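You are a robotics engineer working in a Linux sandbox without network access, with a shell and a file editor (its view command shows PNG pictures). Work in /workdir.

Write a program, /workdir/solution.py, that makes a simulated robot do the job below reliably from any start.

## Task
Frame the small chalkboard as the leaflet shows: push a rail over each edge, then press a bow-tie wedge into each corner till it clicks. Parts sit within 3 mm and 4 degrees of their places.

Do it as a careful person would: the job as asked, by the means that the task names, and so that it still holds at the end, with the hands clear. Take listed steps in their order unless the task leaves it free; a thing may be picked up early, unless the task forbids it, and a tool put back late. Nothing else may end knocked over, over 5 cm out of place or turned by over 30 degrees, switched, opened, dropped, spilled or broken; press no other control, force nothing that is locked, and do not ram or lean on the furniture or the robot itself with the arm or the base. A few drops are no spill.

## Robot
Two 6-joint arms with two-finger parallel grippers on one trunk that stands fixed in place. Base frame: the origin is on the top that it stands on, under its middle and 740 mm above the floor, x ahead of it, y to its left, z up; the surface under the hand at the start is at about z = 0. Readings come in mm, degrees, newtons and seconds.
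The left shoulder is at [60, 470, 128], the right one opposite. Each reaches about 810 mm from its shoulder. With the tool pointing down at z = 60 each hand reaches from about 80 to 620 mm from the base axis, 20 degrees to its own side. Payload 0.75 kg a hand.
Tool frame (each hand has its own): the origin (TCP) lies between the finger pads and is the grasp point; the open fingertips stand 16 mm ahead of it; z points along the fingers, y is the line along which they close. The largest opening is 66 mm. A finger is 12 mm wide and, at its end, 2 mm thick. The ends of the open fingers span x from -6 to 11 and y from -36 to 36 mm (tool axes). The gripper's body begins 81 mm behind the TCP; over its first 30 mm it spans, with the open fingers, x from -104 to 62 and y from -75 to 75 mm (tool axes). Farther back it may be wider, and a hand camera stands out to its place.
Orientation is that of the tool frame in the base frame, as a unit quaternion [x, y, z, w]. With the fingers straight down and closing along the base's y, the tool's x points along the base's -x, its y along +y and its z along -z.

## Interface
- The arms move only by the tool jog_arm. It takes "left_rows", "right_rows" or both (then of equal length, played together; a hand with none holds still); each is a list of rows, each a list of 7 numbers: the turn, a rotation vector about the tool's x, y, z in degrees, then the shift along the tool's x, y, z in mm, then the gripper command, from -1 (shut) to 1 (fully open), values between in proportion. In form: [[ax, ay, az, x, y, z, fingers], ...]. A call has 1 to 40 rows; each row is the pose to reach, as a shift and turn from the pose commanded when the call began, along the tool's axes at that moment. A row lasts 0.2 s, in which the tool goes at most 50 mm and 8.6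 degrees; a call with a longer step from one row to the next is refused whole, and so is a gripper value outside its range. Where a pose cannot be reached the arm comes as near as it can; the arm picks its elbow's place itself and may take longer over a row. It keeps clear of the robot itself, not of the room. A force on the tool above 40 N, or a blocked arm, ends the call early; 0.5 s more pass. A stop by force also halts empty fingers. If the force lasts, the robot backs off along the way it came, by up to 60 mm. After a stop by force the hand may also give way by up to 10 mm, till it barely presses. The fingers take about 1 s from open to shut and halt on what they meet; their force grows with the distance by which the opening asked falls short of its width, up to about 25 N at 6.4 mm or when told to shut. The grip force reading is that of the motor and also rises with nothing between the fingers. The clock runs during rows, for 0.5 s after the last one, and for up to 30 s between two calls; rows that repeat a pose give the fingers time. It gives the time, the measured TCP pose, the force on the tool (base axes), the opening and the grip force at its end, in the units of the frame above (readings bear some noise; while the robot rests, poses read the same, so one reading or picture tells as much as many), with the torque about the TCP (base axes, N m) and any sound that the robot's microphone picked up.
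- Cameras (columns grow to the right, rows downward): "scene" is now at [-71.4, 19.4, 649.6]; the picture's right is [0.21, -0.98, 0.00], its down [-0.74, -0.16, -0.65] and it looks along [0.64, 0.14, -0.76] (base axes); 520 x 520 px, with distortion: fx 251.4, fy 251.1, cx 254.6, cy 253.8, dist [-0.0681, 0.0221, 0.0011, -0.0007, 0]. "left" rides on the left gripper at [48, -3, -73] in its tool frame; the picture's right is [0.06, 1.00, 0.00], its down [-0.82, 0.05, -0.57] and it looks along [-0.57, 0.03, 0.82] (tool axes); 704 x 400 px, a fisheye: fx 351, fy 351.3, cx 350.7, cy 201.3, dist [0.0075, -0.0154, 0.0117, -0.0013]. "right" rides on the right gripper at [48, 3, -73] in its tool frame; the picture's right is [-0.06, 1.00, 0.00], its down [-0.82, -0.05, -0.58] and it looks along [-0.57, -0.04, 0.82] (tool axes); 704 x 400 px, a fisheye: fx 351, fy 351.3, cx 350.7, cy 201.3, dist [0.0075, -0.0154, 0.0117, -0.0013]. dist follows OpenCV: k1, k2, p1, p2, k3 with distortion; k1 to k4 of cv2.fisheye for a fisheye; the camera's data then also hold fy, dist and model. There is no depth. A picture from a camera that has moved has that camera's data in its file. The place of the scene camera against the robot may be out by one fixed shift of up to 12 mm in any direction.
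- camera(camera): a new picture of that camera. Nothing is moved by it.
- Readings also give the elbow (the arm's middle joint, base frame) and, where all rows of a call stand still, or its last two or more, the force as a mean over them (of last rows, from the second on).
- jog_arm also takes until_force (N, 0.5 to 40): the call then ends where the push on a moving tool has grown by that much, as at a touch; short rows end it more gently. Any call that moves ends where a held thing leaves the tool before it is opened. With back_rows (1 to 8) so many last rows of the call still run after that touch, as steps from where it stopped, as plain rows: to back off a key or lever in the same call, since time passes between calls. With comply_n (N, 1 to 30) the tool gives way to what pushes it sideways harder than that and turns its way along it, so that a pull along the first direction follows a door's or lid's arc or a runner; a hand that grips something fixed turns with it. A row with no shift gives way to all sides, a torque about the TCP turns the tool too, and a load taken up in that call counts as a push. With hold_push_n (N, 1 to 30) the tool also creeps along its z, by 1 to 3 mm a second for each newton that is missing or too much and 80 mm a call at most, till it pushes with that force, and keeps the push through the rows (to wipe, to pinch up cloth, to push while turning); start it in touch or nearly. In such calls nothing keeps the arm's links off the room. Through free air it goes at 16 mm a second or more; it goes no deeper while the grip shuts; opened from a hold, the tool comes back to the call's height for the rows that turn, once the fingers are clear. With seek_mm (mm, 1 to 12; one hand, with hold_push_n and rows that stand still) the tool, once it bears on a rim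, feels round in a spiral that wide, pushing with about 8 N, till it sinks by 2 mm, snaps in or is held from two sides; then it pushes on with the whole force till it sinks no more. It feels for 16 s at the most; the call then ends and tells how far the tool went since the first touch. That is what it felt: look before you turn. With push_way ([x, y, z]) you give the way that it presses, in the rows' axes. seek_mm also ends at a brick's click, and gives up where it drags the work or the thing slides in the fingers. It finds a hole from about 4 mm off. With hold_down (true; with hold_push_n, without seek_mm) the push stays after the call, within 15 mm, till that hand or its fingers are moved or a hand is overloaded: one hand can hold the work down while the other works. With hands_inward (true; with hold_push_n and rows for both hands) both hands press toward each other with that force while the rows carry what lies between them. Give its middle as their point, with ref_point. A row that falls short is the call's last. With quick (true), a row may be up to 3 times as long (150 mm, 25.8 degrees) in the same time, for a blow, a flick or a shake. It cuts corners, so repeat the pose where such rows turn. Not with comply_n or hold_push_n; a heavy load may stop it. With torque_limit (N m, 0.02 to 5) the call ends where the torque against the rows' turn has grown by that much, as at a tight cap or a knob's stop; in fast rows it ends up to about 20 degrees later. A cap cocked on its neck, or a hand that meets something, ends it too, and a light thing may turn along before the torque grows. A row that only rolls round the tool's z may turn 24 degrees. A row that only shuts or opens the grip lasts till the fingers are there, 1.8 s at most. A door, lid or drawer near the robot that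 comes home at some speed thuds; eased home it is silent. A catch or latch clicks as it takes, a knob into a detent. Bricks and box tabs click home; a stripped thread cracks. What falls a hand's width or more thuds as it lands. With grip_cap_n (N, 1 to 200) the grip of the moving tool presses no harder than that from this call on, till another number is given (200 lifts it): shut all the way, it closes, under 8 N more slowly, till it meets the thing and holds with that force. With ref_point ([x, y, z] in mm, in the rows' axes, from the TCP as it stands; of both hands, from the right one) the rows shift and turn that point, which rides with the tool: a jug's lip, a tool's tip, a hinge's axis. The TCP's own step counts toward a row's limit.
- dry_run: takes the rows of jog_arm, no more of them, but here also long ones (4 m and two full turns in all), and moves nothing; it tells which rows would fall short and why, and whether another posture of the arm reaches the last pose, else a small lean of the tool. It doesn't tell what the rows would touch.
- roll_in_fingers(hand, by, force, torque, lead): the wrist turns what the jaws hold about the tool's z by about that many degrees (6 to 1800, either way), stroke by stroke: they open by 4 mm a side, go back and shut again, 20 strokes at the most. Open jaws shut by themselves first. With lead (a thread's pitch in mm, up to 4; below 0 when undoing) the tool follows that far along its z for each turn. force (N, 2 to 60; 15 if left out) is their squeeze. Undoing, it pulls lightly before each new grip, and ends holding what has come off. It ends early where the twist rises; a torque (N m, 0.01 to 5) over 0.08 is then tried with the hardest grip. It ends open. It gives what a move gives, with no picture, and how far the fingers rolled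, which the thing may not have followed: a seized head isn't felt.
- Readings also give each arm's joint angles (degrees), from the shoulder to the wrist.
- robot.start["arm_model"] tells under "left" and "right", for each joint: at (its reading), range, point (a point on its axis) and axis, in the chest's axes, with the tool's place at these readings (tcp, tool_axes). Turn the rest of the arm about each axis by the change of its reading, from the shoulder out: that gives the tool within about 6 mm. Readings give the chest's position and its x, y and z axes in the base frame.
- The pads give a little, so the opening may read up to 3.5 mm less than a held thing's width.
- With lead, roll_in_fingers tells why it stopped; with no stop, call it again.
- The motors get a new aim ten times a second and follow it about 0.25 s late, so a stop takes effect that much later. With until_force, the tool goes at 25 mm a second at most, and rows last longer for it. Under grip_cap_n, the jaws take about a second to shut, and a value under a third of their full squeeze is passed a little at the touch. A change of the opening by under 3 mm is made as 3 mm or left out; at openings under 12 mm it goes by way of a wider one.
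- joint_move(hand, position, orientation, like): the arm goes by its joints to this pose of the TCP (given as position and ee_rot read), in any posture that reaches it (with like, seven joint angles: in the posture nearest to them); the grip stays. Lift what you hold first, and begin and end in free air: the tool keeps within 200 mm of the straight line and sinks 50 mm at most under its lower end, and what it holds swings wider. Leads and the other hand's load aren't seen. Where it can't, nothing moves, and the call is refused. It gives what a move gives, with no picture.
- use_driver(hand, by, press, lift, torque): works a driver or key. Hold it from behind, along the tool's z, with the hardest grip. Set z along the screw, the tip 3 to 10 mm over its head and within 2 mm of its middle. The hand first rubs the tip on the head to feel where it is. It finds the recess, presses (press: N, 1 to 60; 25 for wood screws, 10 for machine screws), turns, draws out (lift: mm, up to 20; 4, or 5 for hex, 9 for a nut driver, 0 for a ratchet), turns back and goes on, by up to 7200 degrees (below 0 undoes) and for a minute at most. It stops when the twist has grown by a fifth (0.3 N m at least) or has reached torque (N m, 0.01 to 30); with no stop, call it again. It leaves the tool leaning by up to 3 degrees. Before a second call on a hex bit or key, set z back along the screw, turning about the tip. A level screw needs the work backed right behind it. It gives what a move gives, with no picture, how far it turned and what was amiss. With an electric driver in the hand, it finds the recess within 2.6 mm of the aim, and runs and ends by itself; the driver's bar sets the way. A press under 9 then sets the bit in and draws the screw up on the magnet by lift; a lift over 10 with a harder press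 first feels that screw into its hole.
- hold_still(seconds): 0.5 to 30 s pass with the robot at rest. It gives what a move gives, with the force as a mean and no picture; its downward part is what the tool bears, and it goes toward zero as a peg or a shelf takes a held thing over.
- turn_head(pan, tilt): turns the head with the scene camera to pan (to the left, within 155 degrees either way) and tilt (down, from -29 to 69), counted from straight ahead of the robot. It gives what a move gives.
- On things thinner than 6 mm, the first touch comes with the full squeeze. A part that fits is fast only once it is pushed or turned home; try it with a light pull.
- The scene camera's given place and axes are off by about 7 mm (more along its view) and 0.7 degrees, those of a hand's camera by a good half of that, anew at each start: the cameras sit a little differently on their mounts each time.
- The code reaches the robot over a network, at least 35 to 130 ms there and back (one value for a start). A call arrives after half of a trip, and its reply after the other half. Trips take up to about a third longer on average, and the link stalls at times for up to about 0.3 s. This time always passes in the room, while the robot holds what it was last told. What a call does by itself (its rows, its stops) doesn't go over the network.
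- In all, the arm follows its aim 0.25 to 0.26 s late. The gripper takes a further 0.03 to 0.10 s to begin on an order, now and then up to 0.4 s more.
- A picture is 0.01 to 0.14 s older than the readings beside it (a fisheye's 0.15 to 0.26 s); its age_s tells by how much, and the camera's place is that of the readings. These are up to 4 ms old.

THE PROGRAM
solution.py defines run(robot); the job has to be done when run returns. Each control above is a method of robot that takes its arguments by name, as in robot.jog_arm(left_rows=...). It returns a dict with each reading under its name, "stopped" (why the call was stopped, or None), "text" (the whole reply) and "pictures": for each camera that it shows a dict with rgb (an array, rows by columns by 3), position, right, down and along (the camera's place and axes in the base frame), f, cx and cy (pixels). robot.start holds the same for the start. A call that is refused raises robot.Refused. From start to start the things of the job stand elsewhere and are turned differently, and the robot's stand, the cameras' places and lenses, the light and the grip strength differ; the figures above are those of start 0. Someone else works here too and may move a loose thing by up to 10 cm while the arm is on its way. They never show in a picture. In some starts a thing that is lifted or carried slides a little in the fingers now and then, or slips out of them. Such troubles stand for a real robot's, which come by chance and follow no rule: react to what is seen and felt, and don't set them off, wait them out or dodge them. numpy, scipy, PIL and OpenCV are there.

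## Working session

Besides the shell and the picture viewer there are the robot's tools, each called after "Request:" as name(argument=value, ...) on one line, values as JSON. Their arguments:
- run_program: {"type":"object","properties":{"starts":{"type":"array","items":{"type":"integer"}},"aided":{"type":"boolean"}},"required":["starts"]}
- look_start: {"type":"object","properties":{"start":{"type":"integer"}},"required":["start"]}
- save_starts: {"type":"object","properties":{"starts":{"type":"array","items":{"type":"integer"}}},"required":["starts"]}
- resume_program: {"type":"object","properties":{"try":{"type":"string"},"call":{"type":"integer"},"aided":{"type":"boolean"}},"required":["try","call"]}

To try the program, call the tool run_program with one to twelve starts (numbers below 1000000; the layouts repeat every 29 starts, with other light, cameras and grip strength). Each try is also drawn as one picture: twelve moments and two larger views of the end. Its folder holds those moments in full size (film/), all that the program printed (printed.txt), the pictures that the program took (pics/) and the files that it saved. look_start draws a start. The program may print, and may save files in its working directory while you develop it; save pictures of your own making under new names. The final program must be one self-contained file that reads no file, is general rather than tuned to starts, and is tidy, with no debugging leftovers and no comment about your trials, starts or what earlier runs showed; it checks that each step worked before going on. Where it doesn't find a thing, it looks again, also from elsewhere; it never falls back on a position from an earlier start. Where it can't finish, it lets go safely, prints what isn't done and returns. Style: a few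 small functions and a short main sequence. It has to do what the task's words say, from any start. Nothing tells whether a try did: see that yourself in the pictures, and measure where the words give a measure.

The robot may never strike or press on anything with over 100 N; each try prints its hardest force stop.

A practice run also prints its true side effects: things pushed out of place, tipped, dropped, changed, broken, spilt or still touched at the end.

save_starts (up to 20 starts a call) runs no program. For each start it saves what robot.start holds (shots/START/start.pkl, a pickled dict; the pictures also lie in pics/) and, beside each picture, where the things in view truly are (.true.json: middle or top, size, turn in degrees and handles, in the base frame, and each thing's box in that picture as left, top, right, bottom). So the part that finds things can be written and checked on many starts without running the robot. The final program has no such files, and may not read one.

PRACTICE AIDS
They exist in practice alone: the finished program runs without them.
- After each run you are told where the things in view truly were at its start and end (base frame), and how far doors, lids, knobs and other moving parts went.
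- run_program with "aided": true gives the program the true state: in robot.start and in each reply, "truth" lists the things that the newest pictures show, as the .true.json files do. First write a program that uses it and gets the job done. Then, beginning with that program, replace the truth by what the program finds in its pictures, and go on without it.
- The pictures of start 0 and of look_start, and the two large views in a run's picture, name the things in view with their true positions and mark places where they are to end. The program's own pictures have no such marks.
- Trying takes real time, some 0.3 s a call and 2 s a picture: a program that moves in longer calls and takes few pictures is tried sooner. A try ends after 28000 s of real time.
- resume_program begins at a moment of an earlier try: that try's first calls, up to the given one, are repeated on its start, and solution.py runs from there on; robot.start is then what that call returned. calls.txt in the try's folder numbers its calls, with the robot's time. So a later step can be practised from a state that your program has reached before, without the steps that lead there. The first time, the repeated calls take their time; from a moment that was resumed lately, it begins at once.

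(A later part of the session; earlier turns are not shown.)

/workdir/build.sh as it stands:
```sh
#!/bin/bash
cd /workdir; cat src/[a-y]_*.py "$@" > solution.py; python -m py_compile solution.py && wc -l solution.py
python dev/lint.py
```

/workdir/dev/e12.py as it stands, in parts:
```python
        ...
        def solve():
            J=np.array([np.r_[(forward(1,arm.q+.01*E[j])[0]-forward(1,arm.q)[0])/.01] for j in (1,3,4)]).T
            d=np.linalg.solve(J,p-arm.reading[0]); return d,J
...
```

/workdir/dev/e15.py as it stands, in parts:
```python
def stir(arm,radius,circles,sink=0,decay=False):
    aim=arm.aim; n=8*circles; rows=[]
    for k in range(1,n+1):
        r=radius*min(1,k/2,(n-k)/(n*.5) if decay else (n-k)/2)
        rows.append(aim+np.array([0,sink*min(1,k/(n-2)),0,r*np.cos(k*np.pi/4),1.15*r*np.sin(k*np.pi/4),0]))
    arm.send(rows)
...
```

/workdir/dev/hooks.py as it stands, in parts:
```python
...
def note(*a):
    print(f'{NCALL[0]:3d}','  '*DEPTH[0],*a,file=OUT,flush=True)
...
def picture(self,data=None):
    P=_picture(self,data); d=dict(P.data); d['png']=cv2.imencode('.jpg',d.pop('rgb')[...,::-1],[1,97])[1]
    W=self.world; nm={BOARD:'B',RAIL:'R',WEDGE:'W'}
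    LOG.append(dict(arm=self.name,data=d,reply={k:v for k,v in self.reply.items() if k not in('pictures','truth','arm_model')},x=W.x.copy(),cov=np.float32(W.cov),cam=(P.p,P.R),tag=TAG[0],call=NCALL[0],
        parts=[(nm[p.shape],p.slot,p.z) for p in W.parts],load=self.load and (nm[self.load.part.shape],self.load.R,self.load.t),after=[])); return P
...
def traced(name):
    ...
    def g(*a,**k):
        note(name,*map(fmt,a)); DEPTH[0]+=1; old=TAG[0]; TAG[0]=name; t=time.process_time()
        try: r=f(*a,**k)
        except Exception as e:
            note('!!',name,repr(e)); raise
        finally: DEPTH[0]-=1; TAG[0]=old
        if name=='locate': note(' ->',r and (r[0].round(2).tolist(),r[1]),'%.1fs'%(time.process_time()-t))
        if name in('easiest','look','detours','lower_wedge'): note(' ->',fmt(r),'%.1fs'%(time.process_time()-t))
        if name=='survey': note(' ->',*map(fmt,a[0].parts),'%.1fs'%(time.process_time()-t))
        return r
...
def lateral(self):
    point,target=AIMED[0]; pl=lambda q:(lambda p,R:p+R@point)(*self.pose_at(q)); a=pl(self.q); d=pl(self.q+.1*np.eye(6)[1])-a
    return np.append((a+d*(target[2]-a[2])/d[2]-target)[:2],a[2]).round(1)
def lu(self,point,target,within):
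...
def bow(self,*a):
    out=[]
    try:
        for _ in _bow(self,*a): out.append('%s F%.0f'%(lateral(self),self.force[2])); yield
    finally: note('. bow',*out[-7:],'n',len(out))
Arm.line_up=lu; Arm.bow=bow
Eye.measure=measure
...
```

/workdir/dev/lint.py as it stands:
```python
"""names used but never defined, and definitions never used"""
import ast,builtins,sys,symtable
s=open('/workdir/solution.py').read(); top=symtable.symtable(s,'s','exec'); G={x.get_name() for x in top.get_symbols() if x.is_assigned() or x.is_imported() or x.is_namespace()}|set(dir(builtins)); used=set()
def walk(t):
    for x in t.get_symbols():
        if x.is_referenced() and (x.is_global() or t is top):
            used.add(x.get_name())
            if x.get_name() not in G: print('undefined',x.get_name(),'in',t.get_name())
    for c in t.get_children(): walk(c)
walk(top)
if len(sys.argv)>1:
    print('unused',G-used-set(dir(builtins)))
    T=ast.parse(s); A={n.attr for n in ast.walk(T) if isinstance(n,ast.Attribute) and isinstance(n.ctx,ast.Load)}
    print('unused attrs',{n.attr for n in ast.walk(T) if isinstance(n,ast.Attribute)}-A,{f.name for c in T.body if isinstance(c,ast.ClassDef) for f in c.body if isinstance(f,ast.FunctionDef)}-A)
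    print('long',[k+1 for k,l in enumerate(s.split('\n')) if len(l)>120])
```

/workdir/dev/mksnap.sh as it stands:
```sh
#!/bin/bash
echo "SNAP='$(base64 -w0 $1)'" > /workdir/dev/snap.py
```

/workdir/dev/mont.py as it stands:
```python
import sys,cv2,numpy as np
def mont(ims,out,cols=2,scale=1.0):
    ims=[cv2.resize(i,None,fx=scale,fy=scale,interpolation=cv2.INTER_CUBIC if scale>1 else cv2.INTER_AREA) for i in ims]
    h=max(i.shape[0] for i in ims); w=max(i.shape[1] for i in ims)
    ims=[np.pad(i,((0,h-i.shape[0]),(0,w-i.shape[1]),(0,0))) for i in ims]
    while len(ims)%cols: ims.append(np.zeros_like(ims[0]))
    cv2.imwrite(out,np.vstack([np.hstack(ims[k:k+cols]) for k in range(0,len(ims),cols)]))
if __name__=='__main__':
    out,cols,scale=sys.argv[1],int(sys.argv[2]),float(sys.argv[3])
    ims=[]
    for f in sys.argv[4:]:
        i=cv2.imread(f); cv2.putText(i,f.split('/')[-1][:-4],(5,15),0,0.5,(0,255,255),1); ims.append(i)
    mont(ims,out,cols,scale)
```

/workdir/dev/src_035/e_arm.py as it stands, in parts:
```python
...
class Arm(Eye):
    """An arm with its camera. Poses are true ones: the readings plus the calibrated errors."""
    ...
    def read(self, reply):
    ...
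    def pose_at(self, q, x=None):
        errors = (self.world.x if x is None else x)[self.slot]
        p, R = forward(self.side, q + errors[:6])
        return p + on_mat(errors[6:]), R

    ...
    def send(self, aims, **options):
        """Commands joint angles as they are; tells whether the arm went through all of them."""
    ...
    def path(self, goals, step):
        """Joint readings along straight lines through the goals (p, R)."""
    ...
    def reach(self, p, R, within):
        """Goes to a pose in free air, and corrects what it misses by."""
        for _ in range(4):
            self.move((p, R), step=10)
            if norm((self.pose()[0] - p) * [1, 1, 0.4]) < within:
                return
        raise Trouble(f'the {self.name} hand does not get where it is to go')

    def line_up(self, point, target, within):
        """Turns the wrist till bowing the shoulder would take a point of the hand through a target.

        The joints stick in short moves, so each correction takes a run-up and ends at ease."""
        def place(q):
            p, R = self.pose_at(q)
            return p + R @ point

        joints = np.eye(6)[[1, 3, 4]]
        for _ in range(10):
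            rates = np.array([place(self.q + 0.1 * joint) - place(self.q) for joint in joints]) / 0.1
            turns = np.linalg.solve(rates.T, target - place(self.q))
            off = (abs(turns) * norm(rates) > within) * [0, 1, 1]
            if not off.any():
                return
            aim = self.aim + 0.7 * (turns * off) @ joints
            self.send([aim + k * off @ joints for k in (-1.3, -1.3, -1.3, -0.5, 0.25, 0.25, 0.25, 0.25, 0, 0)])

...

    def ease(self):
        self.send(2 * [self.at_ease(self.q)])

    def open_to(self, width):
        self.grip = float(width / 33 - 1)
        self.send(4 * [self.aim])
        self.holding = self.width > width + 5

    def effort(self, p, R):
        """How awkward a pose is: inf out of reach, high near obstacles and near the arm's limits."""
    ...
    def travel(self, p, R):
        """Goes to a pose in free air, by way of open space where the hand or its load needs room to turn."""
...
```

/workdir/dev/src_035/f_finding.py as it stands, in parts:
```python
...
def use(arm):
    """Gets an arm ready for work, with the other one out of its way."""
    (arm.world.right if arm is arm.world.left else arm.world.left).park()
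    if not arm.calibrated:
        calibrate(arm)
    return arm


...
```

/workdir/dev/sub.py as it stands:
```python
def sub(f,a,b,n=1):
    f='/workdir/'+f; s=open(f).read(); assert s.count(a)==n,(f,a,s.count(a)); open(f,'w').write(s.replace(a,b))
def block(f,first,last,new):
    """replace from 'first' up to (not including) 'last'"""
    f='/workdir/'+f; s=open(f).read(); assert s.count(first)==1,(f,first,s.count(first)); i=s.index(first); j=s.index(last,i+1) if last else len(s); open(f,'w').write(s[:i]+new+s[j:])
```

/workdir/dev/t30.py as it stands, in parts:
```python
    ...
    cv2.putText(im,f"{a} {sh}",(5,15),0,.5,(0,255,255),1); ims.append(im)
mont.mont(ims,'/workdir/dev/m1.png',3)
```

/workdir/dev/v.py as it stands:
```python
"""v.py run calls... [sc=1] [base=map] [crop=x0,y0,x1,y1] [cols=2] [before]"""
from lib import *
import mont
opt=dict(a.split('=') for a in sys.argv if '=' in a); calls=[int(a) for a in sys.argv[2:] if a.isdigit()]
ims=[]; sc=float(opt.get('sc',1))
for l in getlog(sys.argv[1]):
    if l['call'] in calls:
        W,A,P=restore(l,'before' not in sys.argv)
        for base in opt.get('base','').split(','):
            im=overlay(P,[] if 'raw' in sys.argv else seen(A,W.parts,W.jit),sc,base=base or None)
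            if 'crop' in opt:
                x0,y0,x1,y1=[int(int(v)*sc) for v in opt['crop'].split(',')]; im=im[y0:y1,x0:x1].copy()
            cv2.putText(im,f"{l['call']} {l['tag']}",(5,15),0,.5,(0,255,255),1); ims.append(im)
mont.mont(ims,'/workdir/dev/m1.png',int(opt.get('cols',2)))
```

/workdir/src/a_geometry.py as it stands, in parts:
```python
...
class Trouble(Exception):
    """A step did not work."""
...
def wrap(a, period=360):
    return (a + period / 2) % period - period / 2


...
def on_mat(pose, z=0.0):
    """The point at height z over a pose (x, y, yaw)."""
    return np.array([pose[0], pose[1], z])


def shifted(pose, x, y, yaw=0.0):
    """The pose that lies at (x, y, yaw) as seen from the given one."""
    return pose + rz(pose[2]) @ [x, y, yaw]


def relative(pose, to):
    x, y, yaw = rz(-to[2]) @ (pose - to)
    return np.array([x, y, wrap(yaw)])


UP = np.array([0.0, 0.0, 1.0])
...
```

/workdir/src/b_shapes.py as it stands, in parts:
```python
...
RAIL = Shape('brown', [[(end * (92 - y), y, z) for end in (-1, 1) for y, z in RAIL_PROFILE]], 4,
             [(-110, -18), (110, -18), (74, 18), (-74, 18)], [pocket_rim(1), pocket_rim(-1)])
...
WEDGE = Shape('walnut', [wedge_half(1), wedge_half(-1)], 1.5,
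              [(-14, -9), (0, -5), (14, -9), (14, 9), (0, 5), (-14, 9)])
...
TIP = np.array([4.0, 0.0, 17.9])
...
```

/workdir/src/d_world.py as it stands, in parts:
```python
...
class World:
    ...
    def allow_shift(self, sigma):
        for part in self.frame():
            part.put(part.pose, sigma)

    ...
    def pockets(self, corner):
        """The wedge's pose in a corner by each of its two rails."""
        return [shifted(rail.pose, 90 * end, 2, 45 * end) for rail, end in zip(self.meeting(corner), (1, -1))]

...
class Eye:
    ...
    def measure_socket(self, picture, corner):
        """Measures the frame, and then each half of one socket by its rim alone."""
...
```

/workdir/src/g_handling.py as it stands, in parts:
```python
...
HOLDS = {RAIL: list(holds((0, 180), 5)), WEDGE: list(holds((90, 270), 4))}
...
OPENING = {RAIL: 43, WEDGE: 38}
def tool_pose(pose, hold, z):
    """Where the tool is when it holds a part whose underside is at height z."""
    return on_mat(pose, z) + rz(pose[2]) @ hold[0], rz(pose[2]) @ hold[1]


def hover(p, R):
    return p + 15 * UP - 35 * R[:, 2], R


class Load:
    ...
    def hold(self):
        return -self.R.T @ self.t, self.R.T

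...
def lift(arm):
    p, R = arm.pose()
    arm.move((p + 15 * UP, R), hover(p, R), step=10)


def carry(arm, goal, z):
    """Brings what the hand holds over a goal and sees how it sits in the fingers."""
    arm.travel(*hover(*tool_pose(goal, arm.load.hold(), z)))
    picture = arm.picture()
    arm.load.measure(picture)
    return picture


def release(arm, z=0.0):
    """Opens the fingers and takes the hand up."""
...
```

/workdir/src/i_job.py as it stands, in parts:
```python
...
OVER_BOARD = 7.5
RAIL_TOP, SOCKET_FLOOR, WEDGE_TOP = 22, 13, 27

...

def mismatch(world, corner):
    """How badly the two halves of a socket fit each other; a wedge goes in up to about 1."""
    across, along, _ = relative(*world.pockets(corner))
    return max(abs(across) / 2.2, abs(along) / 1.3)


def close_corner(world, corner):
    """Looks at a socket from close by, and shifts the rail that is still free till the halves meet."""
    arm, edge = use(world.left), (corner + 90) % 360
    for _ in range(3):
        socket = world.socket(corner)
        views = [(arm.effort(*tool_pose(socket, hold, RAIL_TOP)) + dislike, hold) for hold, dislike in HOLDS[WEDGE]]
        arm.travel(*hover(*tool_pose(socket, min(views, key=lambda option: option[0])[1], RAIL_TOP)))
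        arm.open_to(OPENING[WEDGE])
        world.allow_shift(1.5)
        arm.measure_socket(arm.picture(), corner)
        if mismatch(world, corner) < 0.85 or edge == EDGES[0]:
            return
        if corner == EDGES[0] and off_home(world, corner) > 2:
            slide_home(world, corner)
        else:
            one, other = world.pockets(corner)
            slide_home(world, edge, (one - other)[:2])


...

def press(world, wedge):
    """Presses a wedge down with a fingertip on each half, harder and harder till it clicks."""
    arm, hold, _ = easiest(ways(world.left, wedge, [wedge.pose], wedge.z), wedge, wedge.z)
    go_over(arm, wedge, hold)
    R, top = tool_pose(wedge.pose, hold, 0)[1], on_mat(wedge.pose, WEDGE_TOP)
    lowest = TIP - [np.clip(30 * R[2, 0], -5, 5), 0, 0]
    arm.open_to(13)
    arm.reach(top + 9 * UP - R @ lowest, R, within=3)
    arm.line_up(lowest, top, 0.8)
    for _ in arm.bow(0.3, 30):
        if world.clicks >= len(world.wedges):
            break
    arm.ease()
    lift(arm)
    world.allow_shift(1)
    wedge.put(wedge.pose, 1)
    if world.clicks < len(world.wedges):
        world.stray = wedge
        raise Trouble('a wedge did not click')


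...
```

Request:
run_program(starts=[3,7])

```text
start 3: the program ran to its end; ended at 829 s after 459 calls; force stops 0; side effects: none; picture: runs/036_start3/film.png
truly, at the start (base frame, mm): grooved frame rail middle [323.0, 427.0, 11.0], turned 176.0 degrees; grooved frame rail middle [277.0, -23.0, 11.0], turned -13.0 degrees; grooved frame rail middle [409.0, -160.0, 11.0], turned 161.0 degrees; grooved frame rail middle [210.0, 320.0, 11.0], turned -175.0 degrees; bow-tie wedge middle [202.0, 545.0, 7.0], turned -5.0 degrees; bow-tie wedge middle [325.0, 490.0, 7.0], turned 12.0 degrees; bow-tie wedge middle [190.0, 126.0, 7.0], turned 161.0 degrees; bow-tie wedge middle [415.0, 60.0, 7.0], turned 48.0 degrees; slotted oak stand middle [315.0, -485.0, 64.0], turned -90.0 degrees; pumpkin leaflet middle [569.0, -485.0, 133.0], turned -90.0 degrees; pumpkin rib middle [380.0, -299.0, 67.0], turned 90.0 degrees; pumpkin rib middle [315.0, -299.0, 67.0], turned 90.0 degrees; pumpkin rib middle [250.0, -299.0, 67.0], turned 90.0 degrees; small lettered chalkboard middle [310.0, 175.0, 8.0], turned -90.0 degrees; frame leaflet middle [559.0, 192.0, 133.0], turned -89.0 degrees; lantern roof middle [235.0, 722.0, 34.0], turned -88.0 degrees
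truly, at the end (base frame, mm): grooved frame rail middle [311.0, 271.0, 11.0], turned -180.0 degrees; grooved frame rail middle [403.0, 176.0, 11.0], turned 90.0 degrees; grooved frame rail middle [310.0, 84.0, 11.0], turned -1.0 degrees; grooved frame rail middle [215.0, 180.0, 11.0], turned -91.0 degrees; bow-tie wedge middle [202.0, 545.0, 7.0], turned -5.0 degrees; bow-tie wedge middle [324.0, 490.0, 7.0], turned 12.0 degrees; bow-tie wedge middle [137.0, 24.0, 7.0], turned 135.0 degrees; bow-tie wedge middle [170.0, -71.0, 7.0], turned -45.0 degrees; pumpkin rib middle [250.0, -299.0, 67.0], turned 90.0 degrees; pumpkin rib middle [315.0, -299.0, 67.0], turned 90.0 degrees; pumpkin rib middle [380.0, -299.0, 67.0], turned 90.0 degrees; slotted oak stand middle [315.0, -485.0, 64.0], turned -90.0 degrees; lantern roof middle [235.0, 722.0, 34.0], turned -88.0 degrees; pumpkin leaflet middle [569.0, -485.0, 133.0], turned -90.0 degrees; small lettered chalkboard middle [310.0, 177.0, 8.0], turned -90.0 degrees; grooved corner post middle [260.0, 850.0, 70.0], turned 0.0 degrees
180 255 push (0, 0.8) gap [-0.6 -0.5  0.2] moved [-1.3 -0. ] tilt [-0.3 -0.2]
     True -0.1,1.7,25.2F2 -0.2,1.5,24.9F0 -0.3,1.3,24.4F3 -0.5,0.7,23.4F2 -0.3,0.4,22.5F1 -0.2,0.1,21.8F1 -0.4,-0.1,20.9F2 -0.4,-0.1,20.8F3 -0.5,-0.9,19.4F1 -0.6,-1.6,18.1F2
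180 288 dither (0, 0.8) gap [-0.5  0.  -1. ] moved [-0.9 -3. ] tilt [-0.4  1.8]
     True -0.7,2.7,25.4F-0 -0.6,3.6,25.3F0 -0.4,2.8,24.6F1 -0.6,2.7,24.3F0 -0.9,1.9,23.2F-1 -0.6,2.5,22.4F0 -0.8,1.0,22.3F1 -0.4,1.7,21.5F1 -0.7,1.2,21.0F1 -0.7,0.2,21.1F4 -0.2,-0.0,20.9F6 -0.4,0.3,19.3F1 -0.9,0.3,19.0F2 -0.7,-0.0,18.5F2
180 318 eased (0, 0.8) gap [-0.2  0.  -1.1] moved [-1.  -1.8] tilt [0. 1.]
     True -0.1,2.4,25.9F2 -0.2,2.3,25.8F0 -0.5,1.8,24.6F1 -0.3,1.4,23.9F2 -0.2,0.9,22.6F0 -0.1,0.7,22.2F1 -0.4,0.3,21.2F2 -0.4,0.1,20.7F2 -0.4,-0.1,20.4F2 -0.7,-0.7,18.6F1
180 344 push (0.8, 0) gap [-0.3  0.1 -1.4] moved [-0.5 -1.2] tilt [ 0.  -0.2]
     False 0.8,1.2,25.8F1 0.8,1.1,25.3F1 0.8,0.4,23.9F2 0.8,-0.1,23.2F1 0.9,-0.3,22.3F1 0.8,-0.7,21.4F2 0.8,-0.9,21.1F5 0.8,-0.8,21.1F8 0.8,-0.8,21.1F7 0.8,-0.6,21.0F11 0.8,-0.6,21.0F14 0.8,-0.2,20.6F13 0.8,-0.2,20.6F14 0.9,-0.1,20.6F16 0.8,-0.0,20.2F17
180 377 dither (0.8, 0) gap [-0.4  0.3 -1.5] moved [-0. -0.] tilt [-0.1 -0.9]
     True 0.8,1.9,24.9F0 0.9,1.4,24.4F0 0.4,1.5,23.5F1 0.6,1.3,23.0F-0 0.6,1.5,22.3F2 0.3,1.5,21.8F1 0.2,0.7,21.2F1 0.0,0.3,20.9F4 0.2,1.1,20.5F2 0.5,0.3,19.9F-0 0.4,0.8,19.3F-0 0.3,0.6,18.6F0
180 404 eased (0.8, 0) gap [-0.3 -0.2 -1. ] moved [-0.1 -0.4] tilt [-0.3 -0.2]
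     False 0.2,0.3,21.8F-0| 0.3,0.9,21.3F1 0.5,0.4,20.4F2 0.5,0.3,20.3F6 0.5,0.5,20.3F7 |0.3,0.6,20.4F-1 -0.4,1.0,21.5F-1| -0.3,1.1,21.4F1 -0.1,1.5,21.0F6 |-0.2,1.6,20.8F-3 -0.9,3.8,22.2F-1| -0.7,3.4,21.8F0 -0.7,3.1,21.3F2 -0.7,3.0,21.1F3 -0.7,2.9,20.9F4 -0.7,2.9,20.9F7
90 447 push (0, 0.8) gap [-2.2  3.2  0.8] moved [-0.8 -1.6] tilt [0.2 0.1]
270 450 push (0, 0.8) gap [-4.9 -1.1 -0.9] moved [ 0.2 -1.7] tilt [-0.1  0.2]
cpu 24.629173044 calls 459 pics 72

start 7: the program ran to its end; ended at 970 s after 520 calls; force stops 0; side effects: none; picture: runs/036_start7/film.png
truly, at the start (base frame, mm): grooved frame rail middle [371.0, 390.0, 11.0], turned -172.0 degrees; grooved frame rail middle [488.0, 62.0, 11.0], turned -89.0 degrees; grooved frame rail middle [388.0, -133.0, 11.0], turned 5.0 degrees; grooved frame rail middle [150.0, 181.0, 11.0], turned 163.0 degrees; bow-tie wedge middle [251.0, 501.0, 7.0], turned 103.0 degrees; bow-tie wedge middle [528.0, 386.0, 7.0], turned -70.0 degrees; bow-tie wedge middle [256.0, -196.0, 7.0], turned 103.0 degrees; bow-tie wedge middle [300.0, -38.0, 7.0], turned -145.0 degrees; small lettered chalkboard middle [360.0, 125.0, 8.0], turned -90.0 degrees; frame leaflet middle [619.0, 125.0, 133.0], turned -90.0 degrees; pumpkin rib middle [300.0, -349.0, 67.0], turned 90.0 degrees; pumpkin rib middle [365.0, -349.0, 67.0], turned 90.0 degrees; pumpkin rib middle [430.0, -349.0, 67.0], turned 90.0 degrees
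truly, at the end (base frame, mm): grooved frame rail middle [357.0, 222.0, 11.0], turned 179.0 degrees; grooved frame rail middle [360.0, 37.0, 11.0], turned 0.0 degrees; grooved frame rail middle [453.0, 128.0, 11.0], turned 90.0 degrees; grooved frame rail middle [267.0, 129.0, 11.0], turned -89.0 degrees; bow-tie wedge middle [249.0, 500.0, 7.0], turned 103.0 degrees; bow-tie wedge middle [528.0, 386.0, 7.0], turned -70.0 degrees; bow-tie wedge middle [256.0, -196.0, 7.0], turned 103.0 degrees; bow-tie wedge middle [300.0, -38.0, 7.0], turned -145.0 degrees; pumpkin rib middle [300.0, -349.0, 67.0], turned 90.0 degrees; pumpkin rib middle [365.0, -349.0, 67.0], turned 90.0 degrees; pumpkin rib middle [430.0, -349.0, 67.0], turned 90.0 degrees; slotted oak stand middle [365.0, -535.0, 64.0], turned -90.0 degrees; lantern roof middle [285.0, 672.0, 34.0], turned -88.0 degrees; carrying ring middle [150.0, 730.0, 24.0], turned -60.0 degrees; grooved corner post middle [310.0, 800.0, 70.0], turned 0.0 degrees; grooved corner post middle [380.0, 800.0, 70.0], turned 90.0 degrees
0.1,1.6,25.4F1 -0.1,1.5,23.9F0 -0.1,1.4,23.6F1 0.1,0.4,20.9F1 0.2,0.4,20.5F2 0.1,0.0,19.3F2 0.2,-0.1,19.2F2 -0.0,-0.7,17.3F1
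180 260 dither (0, 0.8) gap [ 0.7 -0.2  0.2] moved [-0.2 -0.8] tilt [-0.1  0.6]
     False 0.2,1.3,25.7F1 -0.3,2.2,24.2F1 -0.5,1.6,23.6F1 -0.3,1.8,22.5F1 -0.3,1.7,22.1F1 0.4,1.0,21.4F1 -0.5,-0.5,21.4F13
180 280 eased (0, 0.8) gap [ 0.2 -0.1  0.3] moved [0.1 0.5] tilt [-0.3  0.2]
     True -0.1,2.0,25.5F2 -0.2,1.8,25.4F1 -0.2,1.5,23.5F2 -0.2,0.8,21.8F1 -0.2,0.6,21.6F1 -0.1,0.3,20.1F1 -0.2,-0.1,18.5F1
180 303 push (0.8, 0) gap [ 0.1  0.  -0.1] moved [-0.4 -0.5] tilt [-0.3 -0.1]
     True 0.4,1.5,25.8F2 0.6,0.9,24.2F2 0.7,0.3,22.8F1 0.6,0.1,21.4F2 0.6,-0.0,21.2F2 0.7,-1.0,19.2F3 0.5,-1.4,17.8F2
180 330 dither (0.8, 0) gap [ 0.3 -0.1 -0.8] moved [ 0.3 -1.9] tilt [-0.1  0.1]
     True 1.1,1.0,25.5F0 0.7,1.2,24.6F1 1.0,1.4,23.7F-0 0.7,1.4,23.2F1 1.2,0.6,22.2F0 0.8,0.4,21.8F1 0.5,-0.1,21.3F2 0.3,-0.1,20.5F2 1.1,-0.5,18.8F1
180 351 eased (0.8, 0) gap [ 0.  -0.1 -1.1] moved [ 0.5 -1. ] tilt [ 0.  -0.4]
     True 0.7,1.2,24.9F1 0.5,0.9,23.8F2 0.8,0.4,22.4F1 0.8,-0.0,21.1F1 0.5,-0.4,20.0F1 0.6,-0.4,19.9F2 0.6,-0.7,18.9F3
90 371 push (0, 0.8) gap [-2.1 -2.3  0.3] moved [0.2 0.1] tilt [-0.  -0.4]
270 374 push (0, 0.8) gap [-1.3  0.3  0.8] moved [-0.   0.1] tilt [-0.1  0.3]
     False 0.9,0.5,24.7F-0 0.7,0.5,24.1F0 0.6,0.5,23.2F1 0.4,0.6,22.0F2 0.6,0.6,21.7F6 0.6,0.4,21.8F5 0.8,0.4,21.8F8 1.1,0.4,21.6F12 1.3,0.4,21.6F9 1.5,0.3,21.6F12 1.6,0.1,21.3F15 1.7,-0.1,21.0F14 1.8,-0.2,21.0F15 2.3,-0.5,20.7F17
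270 401 dither (0, 0.8) gap [-2.1  0.8  0.3] moved [ 0.9 -0.8] tilt [0.1 0.6]
     True 0.0,0.4,24.7F-1 0.8,1.5,23.5F0 -0.8,1.4,21.8F1 -1.0,1.0,21.6F0 -0.4,0.3,21.4F6 0.5,0.0,21.0F1 0.3,0.6,19.8F2 0.2,0.3,18.6F2
270 420 eased (0, 0.8) gap [ 0.1 -0.2  1. ] moved [-0.2  0.7] tilt [-0.4  0.5]
     True 0.6,0.2,24.9F2 0.3,0.4,22.8F1 -0.1,0.6,21.0F1 -0.4,-0.0,19.5F1 -0.3,-0.1,19.3F5 -0.6,0.1,17.5F1
270 439 push (0.8, 0) gap [ 0.1 -0.2  0.9] moved [-0.5  0.2] tilt [0.1 0.4]
     True 1.1,-0.5,25.2F1 0.8,-0.4,24.2F1 0.9,-0.5,22.5F1 0.6,-0.1,20.7F1 0.9,-0.2,19.9F2 0.0,-0.3,17.9F2
270 468 dither (0.8, 0) gap [-0.  -0.2  0.9] moved [-0.1  0.3] tilt [-0.   0.5]
     True 1.3,-0.4,25.9F1 0.4,-0.6,22.0F1 0.9,-0.4,21.0F1 0.2,-0.5,20.2F1 0.5,-1.0,19.6F1 0.0,-0.5,18.8F-0
270 490 eased (0.8, 0) gap [ 0.3 -0.   0.6] moved [-0.1 -0.7] tilt [-0.1 -0.3]
     True 1.5,0.1,24.9F1 1.2,0.2,23.5F1 0.6,0.1,21.4F1 0.4,0.4,19.9F3 0.2,0.1,18.6F2
cpu 25.182722502 calls 520 pics 71
```

```bash
cd /workdir; awk '$1>=271 && $1<=341' runs/035_start5/trace.txt | cut -c1-200
```

```text
271      . move True z 93.8 miss [-0.09 -1.53  0.48] [ 0.16 -0.08  0.28] F [ 1.5 -3.2  0.8]
271  fit_wedge  0
271    close_corner  0
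274      measure True [0.65 0.  ] B[354.68 180.51   0.98] jit 0.03 0.01
274         gaps [ 0.01 -0.24 -0.1 ] [-0.17  1.2   0.01] [-2.36  2.41 -0.39] [-1.77 -0.55  0.48]
274      slide_home  90 [-0.97  0.72]
274        easiest <14> R[447.02 180.32  90.58] 0 7.50
276         -> (left [ 3.99 -0.   25.  ]y180l30s0 [446.67 182.1   90.98]) 0.0s
277        . move True z 70.3 miss [-0.17 -0.84 -3.09] [ 0.05  0.09 -0.09] F [-0.6  0.4 -0.3]
278        look left R[447.02 180.32  90.58]
279          measure True [0.96 0.9 ] R[446.92 180.25  90.35] jit 0.13 0.05 [-0.09 -0.3  -0.4 ] [-1.5  -0.35 -0.39] [-1.86 -0.21 -0.65] [-0.95 -1.64 -0.02]
279         -> True 0.2s
279        grasp left [446.89 184.23  32.5 ] y-90l30s0 36
280          . move True z 52.5 miss [ 0.17 -1.07  1.55] [-0.45 -0.02  0.1 ] F [ 1.6 -1.4 -0.1]
281          . move True z 32.5 miss [-1.4  -0.5  -0.66] [-0.39  0.15 -0.12] F [-1.9  0.1  0.8]
283        measure True [0.95 0.9 ] R[445.93 180.05  90.47] jit 0.35 0.04 [-0.12 -0.58 -0.45] [-1.61 -0.45 -0.39] [-2.07  0.77 -0.54] [-0.85 -1.59 -0.03]
284        . move True z 32.0 miss [-0.  -1.  -0.4] [-0.27 -0.05 -0.46] F [ 3.5  0.3 12.6]
285        measure True [0.95 0.95] R[445.75 179.9   90.48] jit 0.30 0.03 [-0.13 -0.65 -0.45] [-1.66 -0.56 -0.39] [-2.25  0.93 -0.53] [-0.77 -1.54 -0.04]
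286        . move True z 32.0 miss [-2.07  0.13  0.11] [ 0.24 -0.34 -0.65] F [ 8.2 -3.1 -1.2]
287        measure True [0.98 0.86] R[443.92 181.14  90.78] jit 0.11 0.06 [-0.12 -0.72 -0.45] [-1.72 -0.63 -0.39] [-0.98  2.73 -0.23] [-0.72 -1.5  -0.04]
288        . move True z 32.0 miss [-1.69  0.53  0.16] [ 0.24 -0.04 -0.7 ] F [-1.4 -0.9 -2.1]
289        measure True [0.94 0.9 ] R[444.16 181.63  90.94] jit 0.07 0.03 [-0.13 -0.74 -0.46] [-1.78 -0.63 -0.39] [-0.5   2.48 -0.07] [-0.71 -1.49 -0.04]
290        . move True z 32.1 miss [-0.47  0.98  0.85] [ 0.1  -0.14 -0.31] F [-2.2  0.4 -3.3]
291        measure True [0.91 0.91] R[445.54 181.43  91.36] jit 0.27 0.04 [-0.14 -0.75 -0.47] [-1.88 -0.55 -0.38] [-0.7   1.12  0.34] [-0.74 -1.53 -0.04]
292        . move True z 32.1 miss [0.84 0.44 1.61] [ 0.09 -0.08  0.05] F [-3.5  1.3 -3. ]
294        . move True z 80.0 miss [-0.08  0.07 -0.33] [-0.21  0.03 -0.08] F [ 2.2 -0.8 -0.8]
294        look left R[446.81 181.51  91.39]
295          measure True [0.91 0.86] R[447.47 182.2   91.3 ] jit 0.05 0.07 [-0.14 -1.52 -0.54] [-2.06 -0.64 -0.47] [ 0.03 -0.82  0.28] [-0.72 -1.51 -0.04]
295         -> True 0.2s
298      measure True [0.65 0.  ] B[354.67 180.51   1.02] jit 0.03 0.01
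298         gaps [-0.49 -0.25 -0.05] [-3.7   1.38 -1.2 ] [-0.11  1.83  0.74] [-2.   -0.06  0.5 ]
298      slide_home  90 [-3.54 -1.75]
298        easiest <14> R[447.26 182.28  91.73] 0 7.50
300         -> (left [ 3.99 -0.   25.  ]y180l30s0 [446.65 182.16  91.02]) 0.0s
301        . move True z 70.3 miss [-0.19  0.8  -2.1 ] [0.06 0.02 0.15] F [ 0.9 -0.4 -1.1]
302        look left R[447.26 182.28  91.73]
303          measure True [0.94 0.87] R[447.58 182.07  91.37] jit 0.04 0.02 [-0.14 -1.55 -0.42] [-1.93 -0.83 -0.51] [-0.11 -0.92  0.34] [-0.71 -1.5  -0.04]
303         -> True 0.2s
303        grasp left [447.48 186.06  32.5 ] y-89l30s0 36
304          . move True z 52.5 miss [-0.12  1.11  1.21] [0.03 0.05 0.12] F [-0.9  0.3 -0.8]
305          . move True z 32.5 miss [-1.41 -0.87  0.07] [-0.27  0.06 -0.06] F [ 1.1 -0.2  2. ]
307        measure True [0.91 0.9 ] R[446.11 181.73  91.38] jit 0.29 0.04 [-0.15 -1.89 -0.48] [-2.02 -0.89 -0.51] [-0.43  0.54  0.35] [-0.67 -1.48 -0.04]
308        . move True z 32.5 miss [ 1.95  1.29 -0.38] [-0.1   0.06  0.25] F [4.7 0.4 9.2]
309        measure True [0.91 0.91] R[445.79 181.47  91.27] jit 0.24 0.02 [-0.16 -1.95 -0.48] [-2.05 -0.96 -0.51] [-0.7   0.86  0.24] [-0.64 -1.46 -0.04]
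310        . move True z 32.5 miss [ 1.52  1.1  -0.36] [-0.16 -0.03  0.32] F [ 3.9 -0.6  7.8]
311        measure True [0.93 0.91] R[445.53 181.2   91.12] jit 0.20 0.01 [-0.16 -1.98 -0.47] [-2.06 -1.02 -0.51] [-0.97  1.12  0.08] [-0.61 -1.44 -0.04]
312        . move True z 32.5 miss [ 1.41  0.85 -0.33] [ 0.08 -0.08  0.43] F [ 3.  -0.2  6.3]
313        measure True [0.91 0.91] R[445.46 181.19  91.15] jit 0.18 0.02 [-0.16 -1.98 -0.47] [-2.06 -1.04 -0.5 ] [-0.99  1.19  0.11] [-0.59 -1.42 -0.05]
314        . move True z 32.5 miss [ 1.02  1.26 -0.21] [0.01 0.16 0.5 ] F [2.6 0.2 6.2]
315        measure True [0.93 0.91] R[445.01 181.54  91.12] jit 0.14 0.01 [-0.16 -2.   -0.46] [-2.07 -1.08 -0.5 ] [-0.63  1.63  0.08] [-0.58 -1.41 -0.05]
316        . move True z 32.5 miss [0.28 0.96 0.1 ] [ 0.09  0.07 -0.1 ] F [-3.8  3.4  0.9]
318        . move True z 77.1 miss [-0.41 -0.36 -1.03] [-0.2  -0.02 -0.32] F [ 4.  -2.4  0. ]
318        look left R[444.24 181.38  90.44]
319          measure True [0.98 0.9 ] R[444.22 181.33  90.51] jit 0.04 0.01 [-0.16 -2.1  -0.3 ] [-2.18 -1.09 -0.52] [-0.83  2.42 -0.53] [-0.58 -1.41 -0.05]
319         -> True 0.2s
319        !! slide_home Trouble('a rail did not go over its edge')
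319      !! close_corner Trouble('a rail did not go over its edge')
319    !! fit_wedge Trouble('a rail did not go over its edge')
319  let_go right
319  let_go left
320  fit_wedge  0
320    close_corner  0
323      measure True [0.66 0.  ] B[354.64 180.55   1.03] jit 0.04 0.01
323         gaps [-0.38 -0.39  0.28] [-0.18 -1.7  -0.27] [ 0.75  3.08 -0.26] [-2.49  0.6   0.25]
323      slide_home  90 [ 1.09 -1.31]
323        easiest <14> R[444.02 181.83  90.73] 0 7.50
325         -> (left [ 3.99 -0.   25.  ]y180l30s0 [446.62 182.2   91.03]) 0.0s
326        . move True z 70.3 miss [-3.5  -1.18 -3.2 ] [ 0.29  0.06 -0.18] F [-1.5 -0.1 -1.7]
327        look left R[444.02 181.83  90.73]
328          measure True [0.97 0.9 ] R[444.33 181.65  90.49] jit 0.06 0.03 [-0.16 -2.3  -0.34] [-2.07 -0.73 -0.56] [-0.51  2.3  -0.55] [-0.57 -1.4  -0.05]
328         -> True 0.2s
328        grasp left [444.3  185.64  32.5 ] y-90l30s0 36
329          . move True z 52.5 miss [-0.11  0.16  0.62] [ 0.18 -0.05  0.04] F [-1.   0.5 -0.9]
330          . move True z 32.5 miss [-1.51 -0.41  0.18] [-0.28  0.09 -0.34] F [ 0.5 -0.8  2.2]
332        measure True [0.96 0.86] R[443.51 181.61  90.71] jit 0.29 0.04 [-0.18 -2.57 -0.36] [-2.21 -0.78 -0.56] [-0.55  3.12 -0.33] [-0.54 -1.39 -0.05]
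333        . move True z 32.6 miss [-0.07  0.47 -0.11] [ 0.01  0.08 -0.01] F [-5.5  3.   0.5]
334        measure True [0.88 0.86] R[445.21 180.65  91.02] jit 0.15 0.03 [-0.18 -2.61 -0.37] [-2.3  -0.8  -0.55] [-1.54  1.44 -0.02] [-0.52 -1.38 -0.05]
336        . move True z 78.6 miss [-0.45 -0.04  0.24] [-0.05  0.18 -0.11] F [-1.   0.8 -0.4]
336        look left R[445.21 180.65  91.02]
337          measure True [0.95 0.87] R[445.36 180.66  90.97] jit 0.11 0.05 [-0.18 -2.81 -0.3 ] [-2.74 -0.78 -0.55] [-1.53  1.29 -0.07] [-0.51 -1.37 -0.05]
337         -> True 0.2s
340      measure True [0.7 0. ] B[354.63 180.54   1.04] jit 0.03 0.01
340         gaps [-0.56  0.05  0.08] [-1.38  1.08 -0.57] [-0.14  3.41  0.25] [-2.93  1.1   0.25]
340    survey 
```

```bash
cd /workdir; cat > /tmp/ed.py <<'E'
import sys; sys.path.insert(0,'/workdir/dev')
from sub import *
sub('src/e_arm.py',"""    def ease(self):
""","""    def stir(self):
        \"\"\"Circles the wrist a little, so that what bears on a slope slides down it.\"\"\"
        self.send([self.aim + min(k, 2, 16 - k) / 4 * np.array([0, 0, 0, 0.9 * np.cos(a), np.sin(a), 0])
                   for k, a in enumerate(np.arange(17) * np.pi / 4)])

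    def ease(self):
""")
sub('src/e_arm.py',"""    def line_up(self, point, target, within):
        \"\"\"Turns the wrist till bowing the shoulder would take a point of the hand through a target.

        The joints stick in short moves, so each correction takes a run-up and ends at ease.\"\"\"
        def place(q):
            p, R = self.pose_at(q)
            return p + R @ point

        joints = np.eye(6)[[1, 3, 4]]
        for _ in range(10):
            rates = np.array([place(self.q + 0.1 * joint) - place(self.q) for joint in joints]) / 0.1
            turns = np.linalg.solve(rates.T, target - place(self.q))
""","""    def place(self, point, turns=0):
        \"\"\"Where a point of the hand is, or would be after some turns of the joints.\"\"\"
        p, R = self.pose_at(self.q + turns)
        return p + R @ point

    def line_up(self, point, target, within):
        \"\"\"Turns the wrist till bowing the shoulder would take a point of the hand through a target.

        The joints stick in short moves, so each correction takes a run-up and ends at ease.\"\"\"
        joints = np.eye(6)[[1, 3, 4]]
        for _ in range(10):
            rates = np.array([self.place(point, 0.1 * joint) - self.place(point) for joint in joints]) / 0.1
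            turns = np.linalg.solve(rates.T, target - self.place(point))
""")
block('src/i_job.py',"def mismatch(world","def press(",'''def sink(arm, point, target, depth):
    """Lowers a point of the hand gently through a target in a socket; tells how far below that it got."""
    def below():
        return target[2] - arm.place(point)[2]

    arm.line_up(point, target, 0.35)
    for _ in arm.bow(0.2, 30):
        if below() < -6.5:
            arm.line_up(point, target, 0.45)
        for _ in range(2):
            if arm.force[2] > 5 and -2.5 < below() < depth:
                arm.stir()
        if below() > depth or arm.force[2] > 10:
            break
    arm.ease()
    return below()


def even_corner(world, corner):
    """Brings the halves of a socket level with each other by spreading the fingertips in its waist."""
    arm = use(world.left)
    for _ in range(4):
        socket = world.socket(corner)
        options = [(arm.effort(*tool_pose(socket, hold, 14)) + 2 * dislike, hold) for hold, dislike in HOLDS[RAIL]]
        p, R = tool_pose(socket, min(options, key=lambda option: option[0])[1], 14)
        arm.travel(*hover(p, R))
        arm.open_to(OPENING[WEDGE])
        world.allow_shift(1.5)
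        arm.measure_socket(arm.picture(), corner)
        gap, step, _ = relative(*world.pockets(corner))
        if abs(step) < 0.8:
            return
        target = on_mat(world.socket(corner), RAIL_TOP - 2.5)
        arm.open_to(0)
        arm.reach(target + 12 * UP - R @ TIP, R, within=3)
        sink(arm, TIP, target, 0.5)
        arm.open_to(9)
        arm.open_to(0)
        lift(arm)


def insert(arm, corner, goal):
    """Sets the wedge in the hand into a socket."""
    world, load = arm.world, arm.load
    for aim in [(0, 0), (0, 0), (0, 0), (0, 0.5), (0, -0.5), (0.5, 0), (-0.5, 0)]:
        world.allow_shift(1)
        arm.measure_socket(carry(arm, goal, RAIL_TOP), corner)
        if abs(relative(*world.pockets(corner))[1]) > 2:
            raise Trouble('the rails do not meet in a corner')
        socket = world.socket(corner)
        goal = shifted(socket, *aim, 180 * (abs(wrap(goal[2] - socket[2])) > 90))
        arm.reach(*tool_pose(goal, load.hold(), RAIL_TOP + 10), within=3)
        if sink(arm, load.t, on_mat(goal, RAIL_TOP - CHAMFER), 1.3) > 0.8:
            return release(arm, SOCKET_FLOOR)
        load.rocking = 4
        lift(arm)
    raise Trouble('a wedge does not go into its socket')


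''')
sub('src/i_job.py',"close_corner(world, corner)","even_corner(world, corner)")
sub('src/i_job.py',"RAIL_TOP, SOCKET_FLOOR, WEDGE_TOP = 22, 13, 27","RAIL_TOP, SOCKET_FLOOR, WEDGE_TOP, CHAMFER = 22, 13, 27, 1.4")
s=open('/workdir/dev/hooks.py').read()
s=s.replace('close_corner','even_corner').replace("lower_wedge","sink")
s=s.replace("Arm.line_up=lu; Arm.bow=bow","""_stir=Arm.stir; BOWED=[]
def stir_(self): _stir(self); BOWED.append('s%s F%.0f'%(lateral(self),self.force[2]))
_ot=Arm.open_to
def ot(self,w):
    _ot(self,w)
    if TAG[0]=='even_corner' and w<12: note('. open',w,self.width,self.reply['left_finger_force'],self.place(TIP))
Arm.line_up=lu; Arm.bow=bow; Arm.stir=stir_; Arm.open_to=ot""")
s=s.replace("    out=[]\n    try:\n        for _ in _bow","    out=BOWED; out.clear()\n    try:\n        for _ in _bow").replace("note('. bow',*out[-7:],'n',len(out))","note('. bow',*out[-12:],'n',len(out))")
s=s.replace("return np.append((a+d*(target[2]-a[2])/d[2]-target)[:2],a[2]).round(1)","return '[%.1f %.1f %.1f]'%(*(a+d*(target[2]-a[2])/d[2]-target)[:2],a[2])")
open('/workdir/dev/hooks.py','w').write(s)
E
python /tmp/ed.py; ls runs/036_start*/*.snap; echo 'main=go_on' > dev/go.py; grep -n "SNAP" runs/036_start7/trace.txt; sed -n '225,227p' runs/036_start7/calls.txt | cut -c1-150
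```

```text
runs/036_start3/157.snap
runs/036_start3/199.snap
runs/036_start3/24.snap
runs/036_start3/240.snap
runs/036_start3/83.snap
runs/036_start7/102.snap
runs/036_start7/176.snap
runs/036_start7/218.snap
runs/036_start7/24.snap
runs/036_start7/62.snap
9: 24  SNAP 24
52: 62  SNAP 62
100:102  SNAP 102
174:176  SNAP 176
222:218  SNAP 218
225 397.4 s jog_arm
226 397.6 s camera
227 399.9 s jog_arm
```

```bash
cd /workdir; dev/mksnap.sh runs/036_start7/218.snap; ./build.sh dev/hooks.py dev/snap.py dev/go.py | grep -v LAST
```

```text
1561 solution.py
```

Request:
resume_program(try="036_start7", call=218)

```text
start 7: the program crashed; ended at 547 s after 62 calls; force stops 0; side effects: none; picture: runs/037_start7/film.png
truly, at the start (base frame, mm): grooved frame rail middle [371.0, 390.0, 11.0], turned -172.0 degrees; grooved frame rail middle [488.0, 62.0, 11.0], turned -89.0 degrees; grooved frame rail middle [388.0, -133.0, 11.0], turned 5.0 degrees; grooved frame rail middle [150.0, 181.0, 11.0], turned 163.0 degrees; bow-tie wedge middle [251.0, 501.0, 7.0], turned 103.0 degrees; bow-tie wedge middle [528.0, 386.0, 7.0], turned -70.0 degrees; bow-tie wedge middle [256.0, -196.0, 7.0], turned 103.0 degrees; bow-tie wedge middle [300.0, -38.0, 7.0], turned -145.0 degrees; small lettered chalkboard middle [360.0, 125.0, 8.0], turned -90.0 degrees; frame leaflet middle [619.0, 125.0, 133.0], turned -90.0 degrees; pumpkin rib middle [300.0, -349.0, 67.0], turned 90.0 degrees; pumpkin rib middle [365.0, -349.0, 67.0], turned 90.0 degrees; pumpkin rib middle [430.0, -349.0, 67.0], turned 90.0 degrees
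truly, at the end (base frame, mm): grooved frame rail middle [359.0, 219.0, 11.0], turned 180.0 degrees; grooved frame rail middle [360.0, 20.0, 11.0], turned -4.0 degrees; grooved frame rail middle [456.0, 126.0, 11.0], turned 90.0 degrees; grooved frame rail middle [257.0, 126.0, 11.0], turned -93.0 degrees; bow-tie wedge middle [251.0, 501.0, 7.0], turned 103.0 degrees; bow-tie wedge middle [528.0, 386.0, 7.0], turned -70.0 degrees; bow-tie wedge middle [256.0, -196.0, 7.0], turned 103.0 degrees; bow-tie wedge middle [300.0, -38.0, 7.0], turned -145.0 degrees; pumpkin rib middle [300.0, -349.0, 67.0], turned 90.0 degrees; pumpkin rib middle [365.0, -349.0, 67.0], turned 90.0 degrees; pumpkin rib middle [430.0, -349.0, 67.0], turned 90.0 degrees; slotted oak stand middle [365.0, -535.0, 64.0], turned -90.0 degrees; lantern roof middle [285.0, 672.0, 34.0], turned -88.0 degrees; carrying ring middle [150.0, 730.0, 24.0], turned -60.0 degrees; grooved corner post middle [310.0, 800.0, 70.0], turned 0.0 degrees; grooved corner post middle [380.0, 800.0, 70.0], turned 90.0 degrees
cpu 2.38839901 calls 280 pics 9
Traceback (most recent call last):
  File "solution.py", line 1558, in run
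    try: (globals().get('main') or _run)(Spy(robot))
         ~~~~~~~~~~~~~~~~~~~~~~~~~~~~~~~^^^^^^^^^^^^
  File "solution.py", line 1554, in go_on
    for f,e in steps[steps.index(world.step):]: attempt(world,globals()[f],e)
                                                ~~~~~~~^^^^^^^^^^^^^^^^^^^^^^
  File "solution.py", line 1551, in attempt
    return _attempt(world,step,*a)
  File "solution.py", line 1401, in attempt
    return step(world, *arguments)
  File "solution.py", line 1455, in g
    try: r=f(*a,**k)
           ~^^^^^^^^
  File "solution.py", line 1367, in fit_wedge
    even_corner(world, corner)
    ~~~~~~~~~~~^^^^^^^^^^^^^^^
  File "solution.py", line 1455, in g
    try: r=f(*a,**k)
           ~^^^^^^^^
  File "solution.py", line 1313, in even_corner
    arm.measure_socket(arm.picture(), corner)
    ~~~~~~~~~~~~~~~~~~^^^^^^^^^^^^^^^^^^^^^^^
  File "solution.py", line 1475, in ms
    _ms(self,picture,corner); W=self.world; note('   gaps',*[relative(*W.pockets(c)) for c in EDGES],'share %.2f'%LAST[2]); LOG[-1]['x1']=np.append(W.x,np.zeros(6))
    ~~~^^^^^^^^^^^^^^^^^^^^^
  File "solution.py", line 507, in measure_socket
    raise Trouble('a socket is not to be seen')
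<run_path>.Trouble: a socket is not to be seen
```

```bash
cd /workdir; grep "gaps\|fit_wedge\|open\|bow\|!!\|#" runs/037_start7/trace.txt | sed 's/  */ /g' | cut -c1-330
```

```text
218 fit_wedge 270
221 gaps [-0.35 -1.55 -1.17] [0.7 0.62 1.03] [ 0.68 -0.69 -0.39] [-1.28 -0.12 0.53] share 1.00
222 . open 0 0.0 24.5 [274.57 42.14 67.97]
236 . bow [0.3 0.1 31.5] F2 [0.1 0.5 31.0] F2 [0.1 1.2 27.0] F0 [0.0 0.0 25.1] F-0 [0.2 0.2 24.4] F1 [0.1 0.0 23.6] F2 [-0.1 0.2 20.2] F1 [-0.1 0.2 19.4] F2 [-0.2 0.2 19.1] F2 [-0.4 0.6 14.0] F1 n 10
238 . open 9 1.6 0.2 [272.23 42.06 14.22]
239 . open 0 1.6 0.0 [272.23 42.06 14.32]
243 !! even_corner Trouble('a socket is not to be seen')
243 !! fit_wedge Trouble('a socket is not to be seen')
245 fit_wedge 270
248 !! even_corner Trouble('a socket is not to be seen')
248 !! fit_wedge Trouble('a socket is not to be seen')
250 fit_wedge 270
253 !! even_corner Trouble('a socket is not to be seen')
253 !! fit_wedge Trouble('a socket is not to be seen')
255 fit_wedge 270
258 !! even_corner Trouble('a socket is not to be seen')
258 !! fit_wedge Trouble('a socket is not to be seen')
260 fit_wedge 270
263 !! even_corner Trouble('a socket is not to be seen')
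263 !! fit_wedge Trouble('a socket is not to be seen')
265 fit_wedge 270
268 !! even_corner Trouble('a socket is not to be seen')
268 !! fit_wedge Trouble('a socket is not to be seen')
270 fit_wedge 270
273 !! even_corner Trouble('a socket is not to be seen')
273 !! fit_wedge Trouble('a socket is not to be seen')
275 fit_wedge 270
278 !! even_corner Trouble('a socket is not to be seen')
278 !! fit_wedge Trouble('a socket is not to be seen')
```

```bash
cd /workdir; sed -n 1,22p runs/037_start7/trace.txt | cut -c1-200; cd dev; python v.py 37 221 243 raw
```

```text
218  SNAP 218
218  fit_wedge  270
218    even_corner  270
221         gaps [-0.35 -1.55 -1.17] [0.7  0.62 1.03] [ 0.68 -0.69 -0.39] [-1.28 -0.12  0.53] share 1.00
222      . open 0 0.0 24.5 [274.57  42.14  67.97]
223      sink left [ 4.   0.  17.9] [273.04  40.48  19.5 ] 0.50
224        . lined up 1 [0.3 0.0 31.5]
229        . lined up 2 [0.0 0.0 25.2]
236        . bow [0.3 0.1 31.5] F2 [0.1 0.5 31.0] F2 [0.1 1.2 27.0] F0 [0.0 0.0 25.1] F-0 [0.2 0.2 24.4] F1 [0.1 0.0 23.6] F2 [-0.1 0.2 20.2] F1 [-0.1 0.2 19.4] F2 [-0.2 0.2 19.1] F2 [-0.4 0.6 14.0] F
237       -> 5.47 0.0s
238      . open 9 1.6 0.2 [272.23  42.06  14.22]
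239      . open 0 1.6 0.0 [272.23  42.06  14.32]
243      !! even_corner Trouble('a socket is not to be seen')
243    !! fit_wedge Trouble('a socket is not to be seen')
243  let_go right
243  let_go left
245  fit_wedge  270
245    even_corner  270
248      !! even_corner Trouble('a socket is not to be seen')
248    !! fit_wedge Trouble('a socket is not to be seen')
248  let_go right
248  let_go left
```

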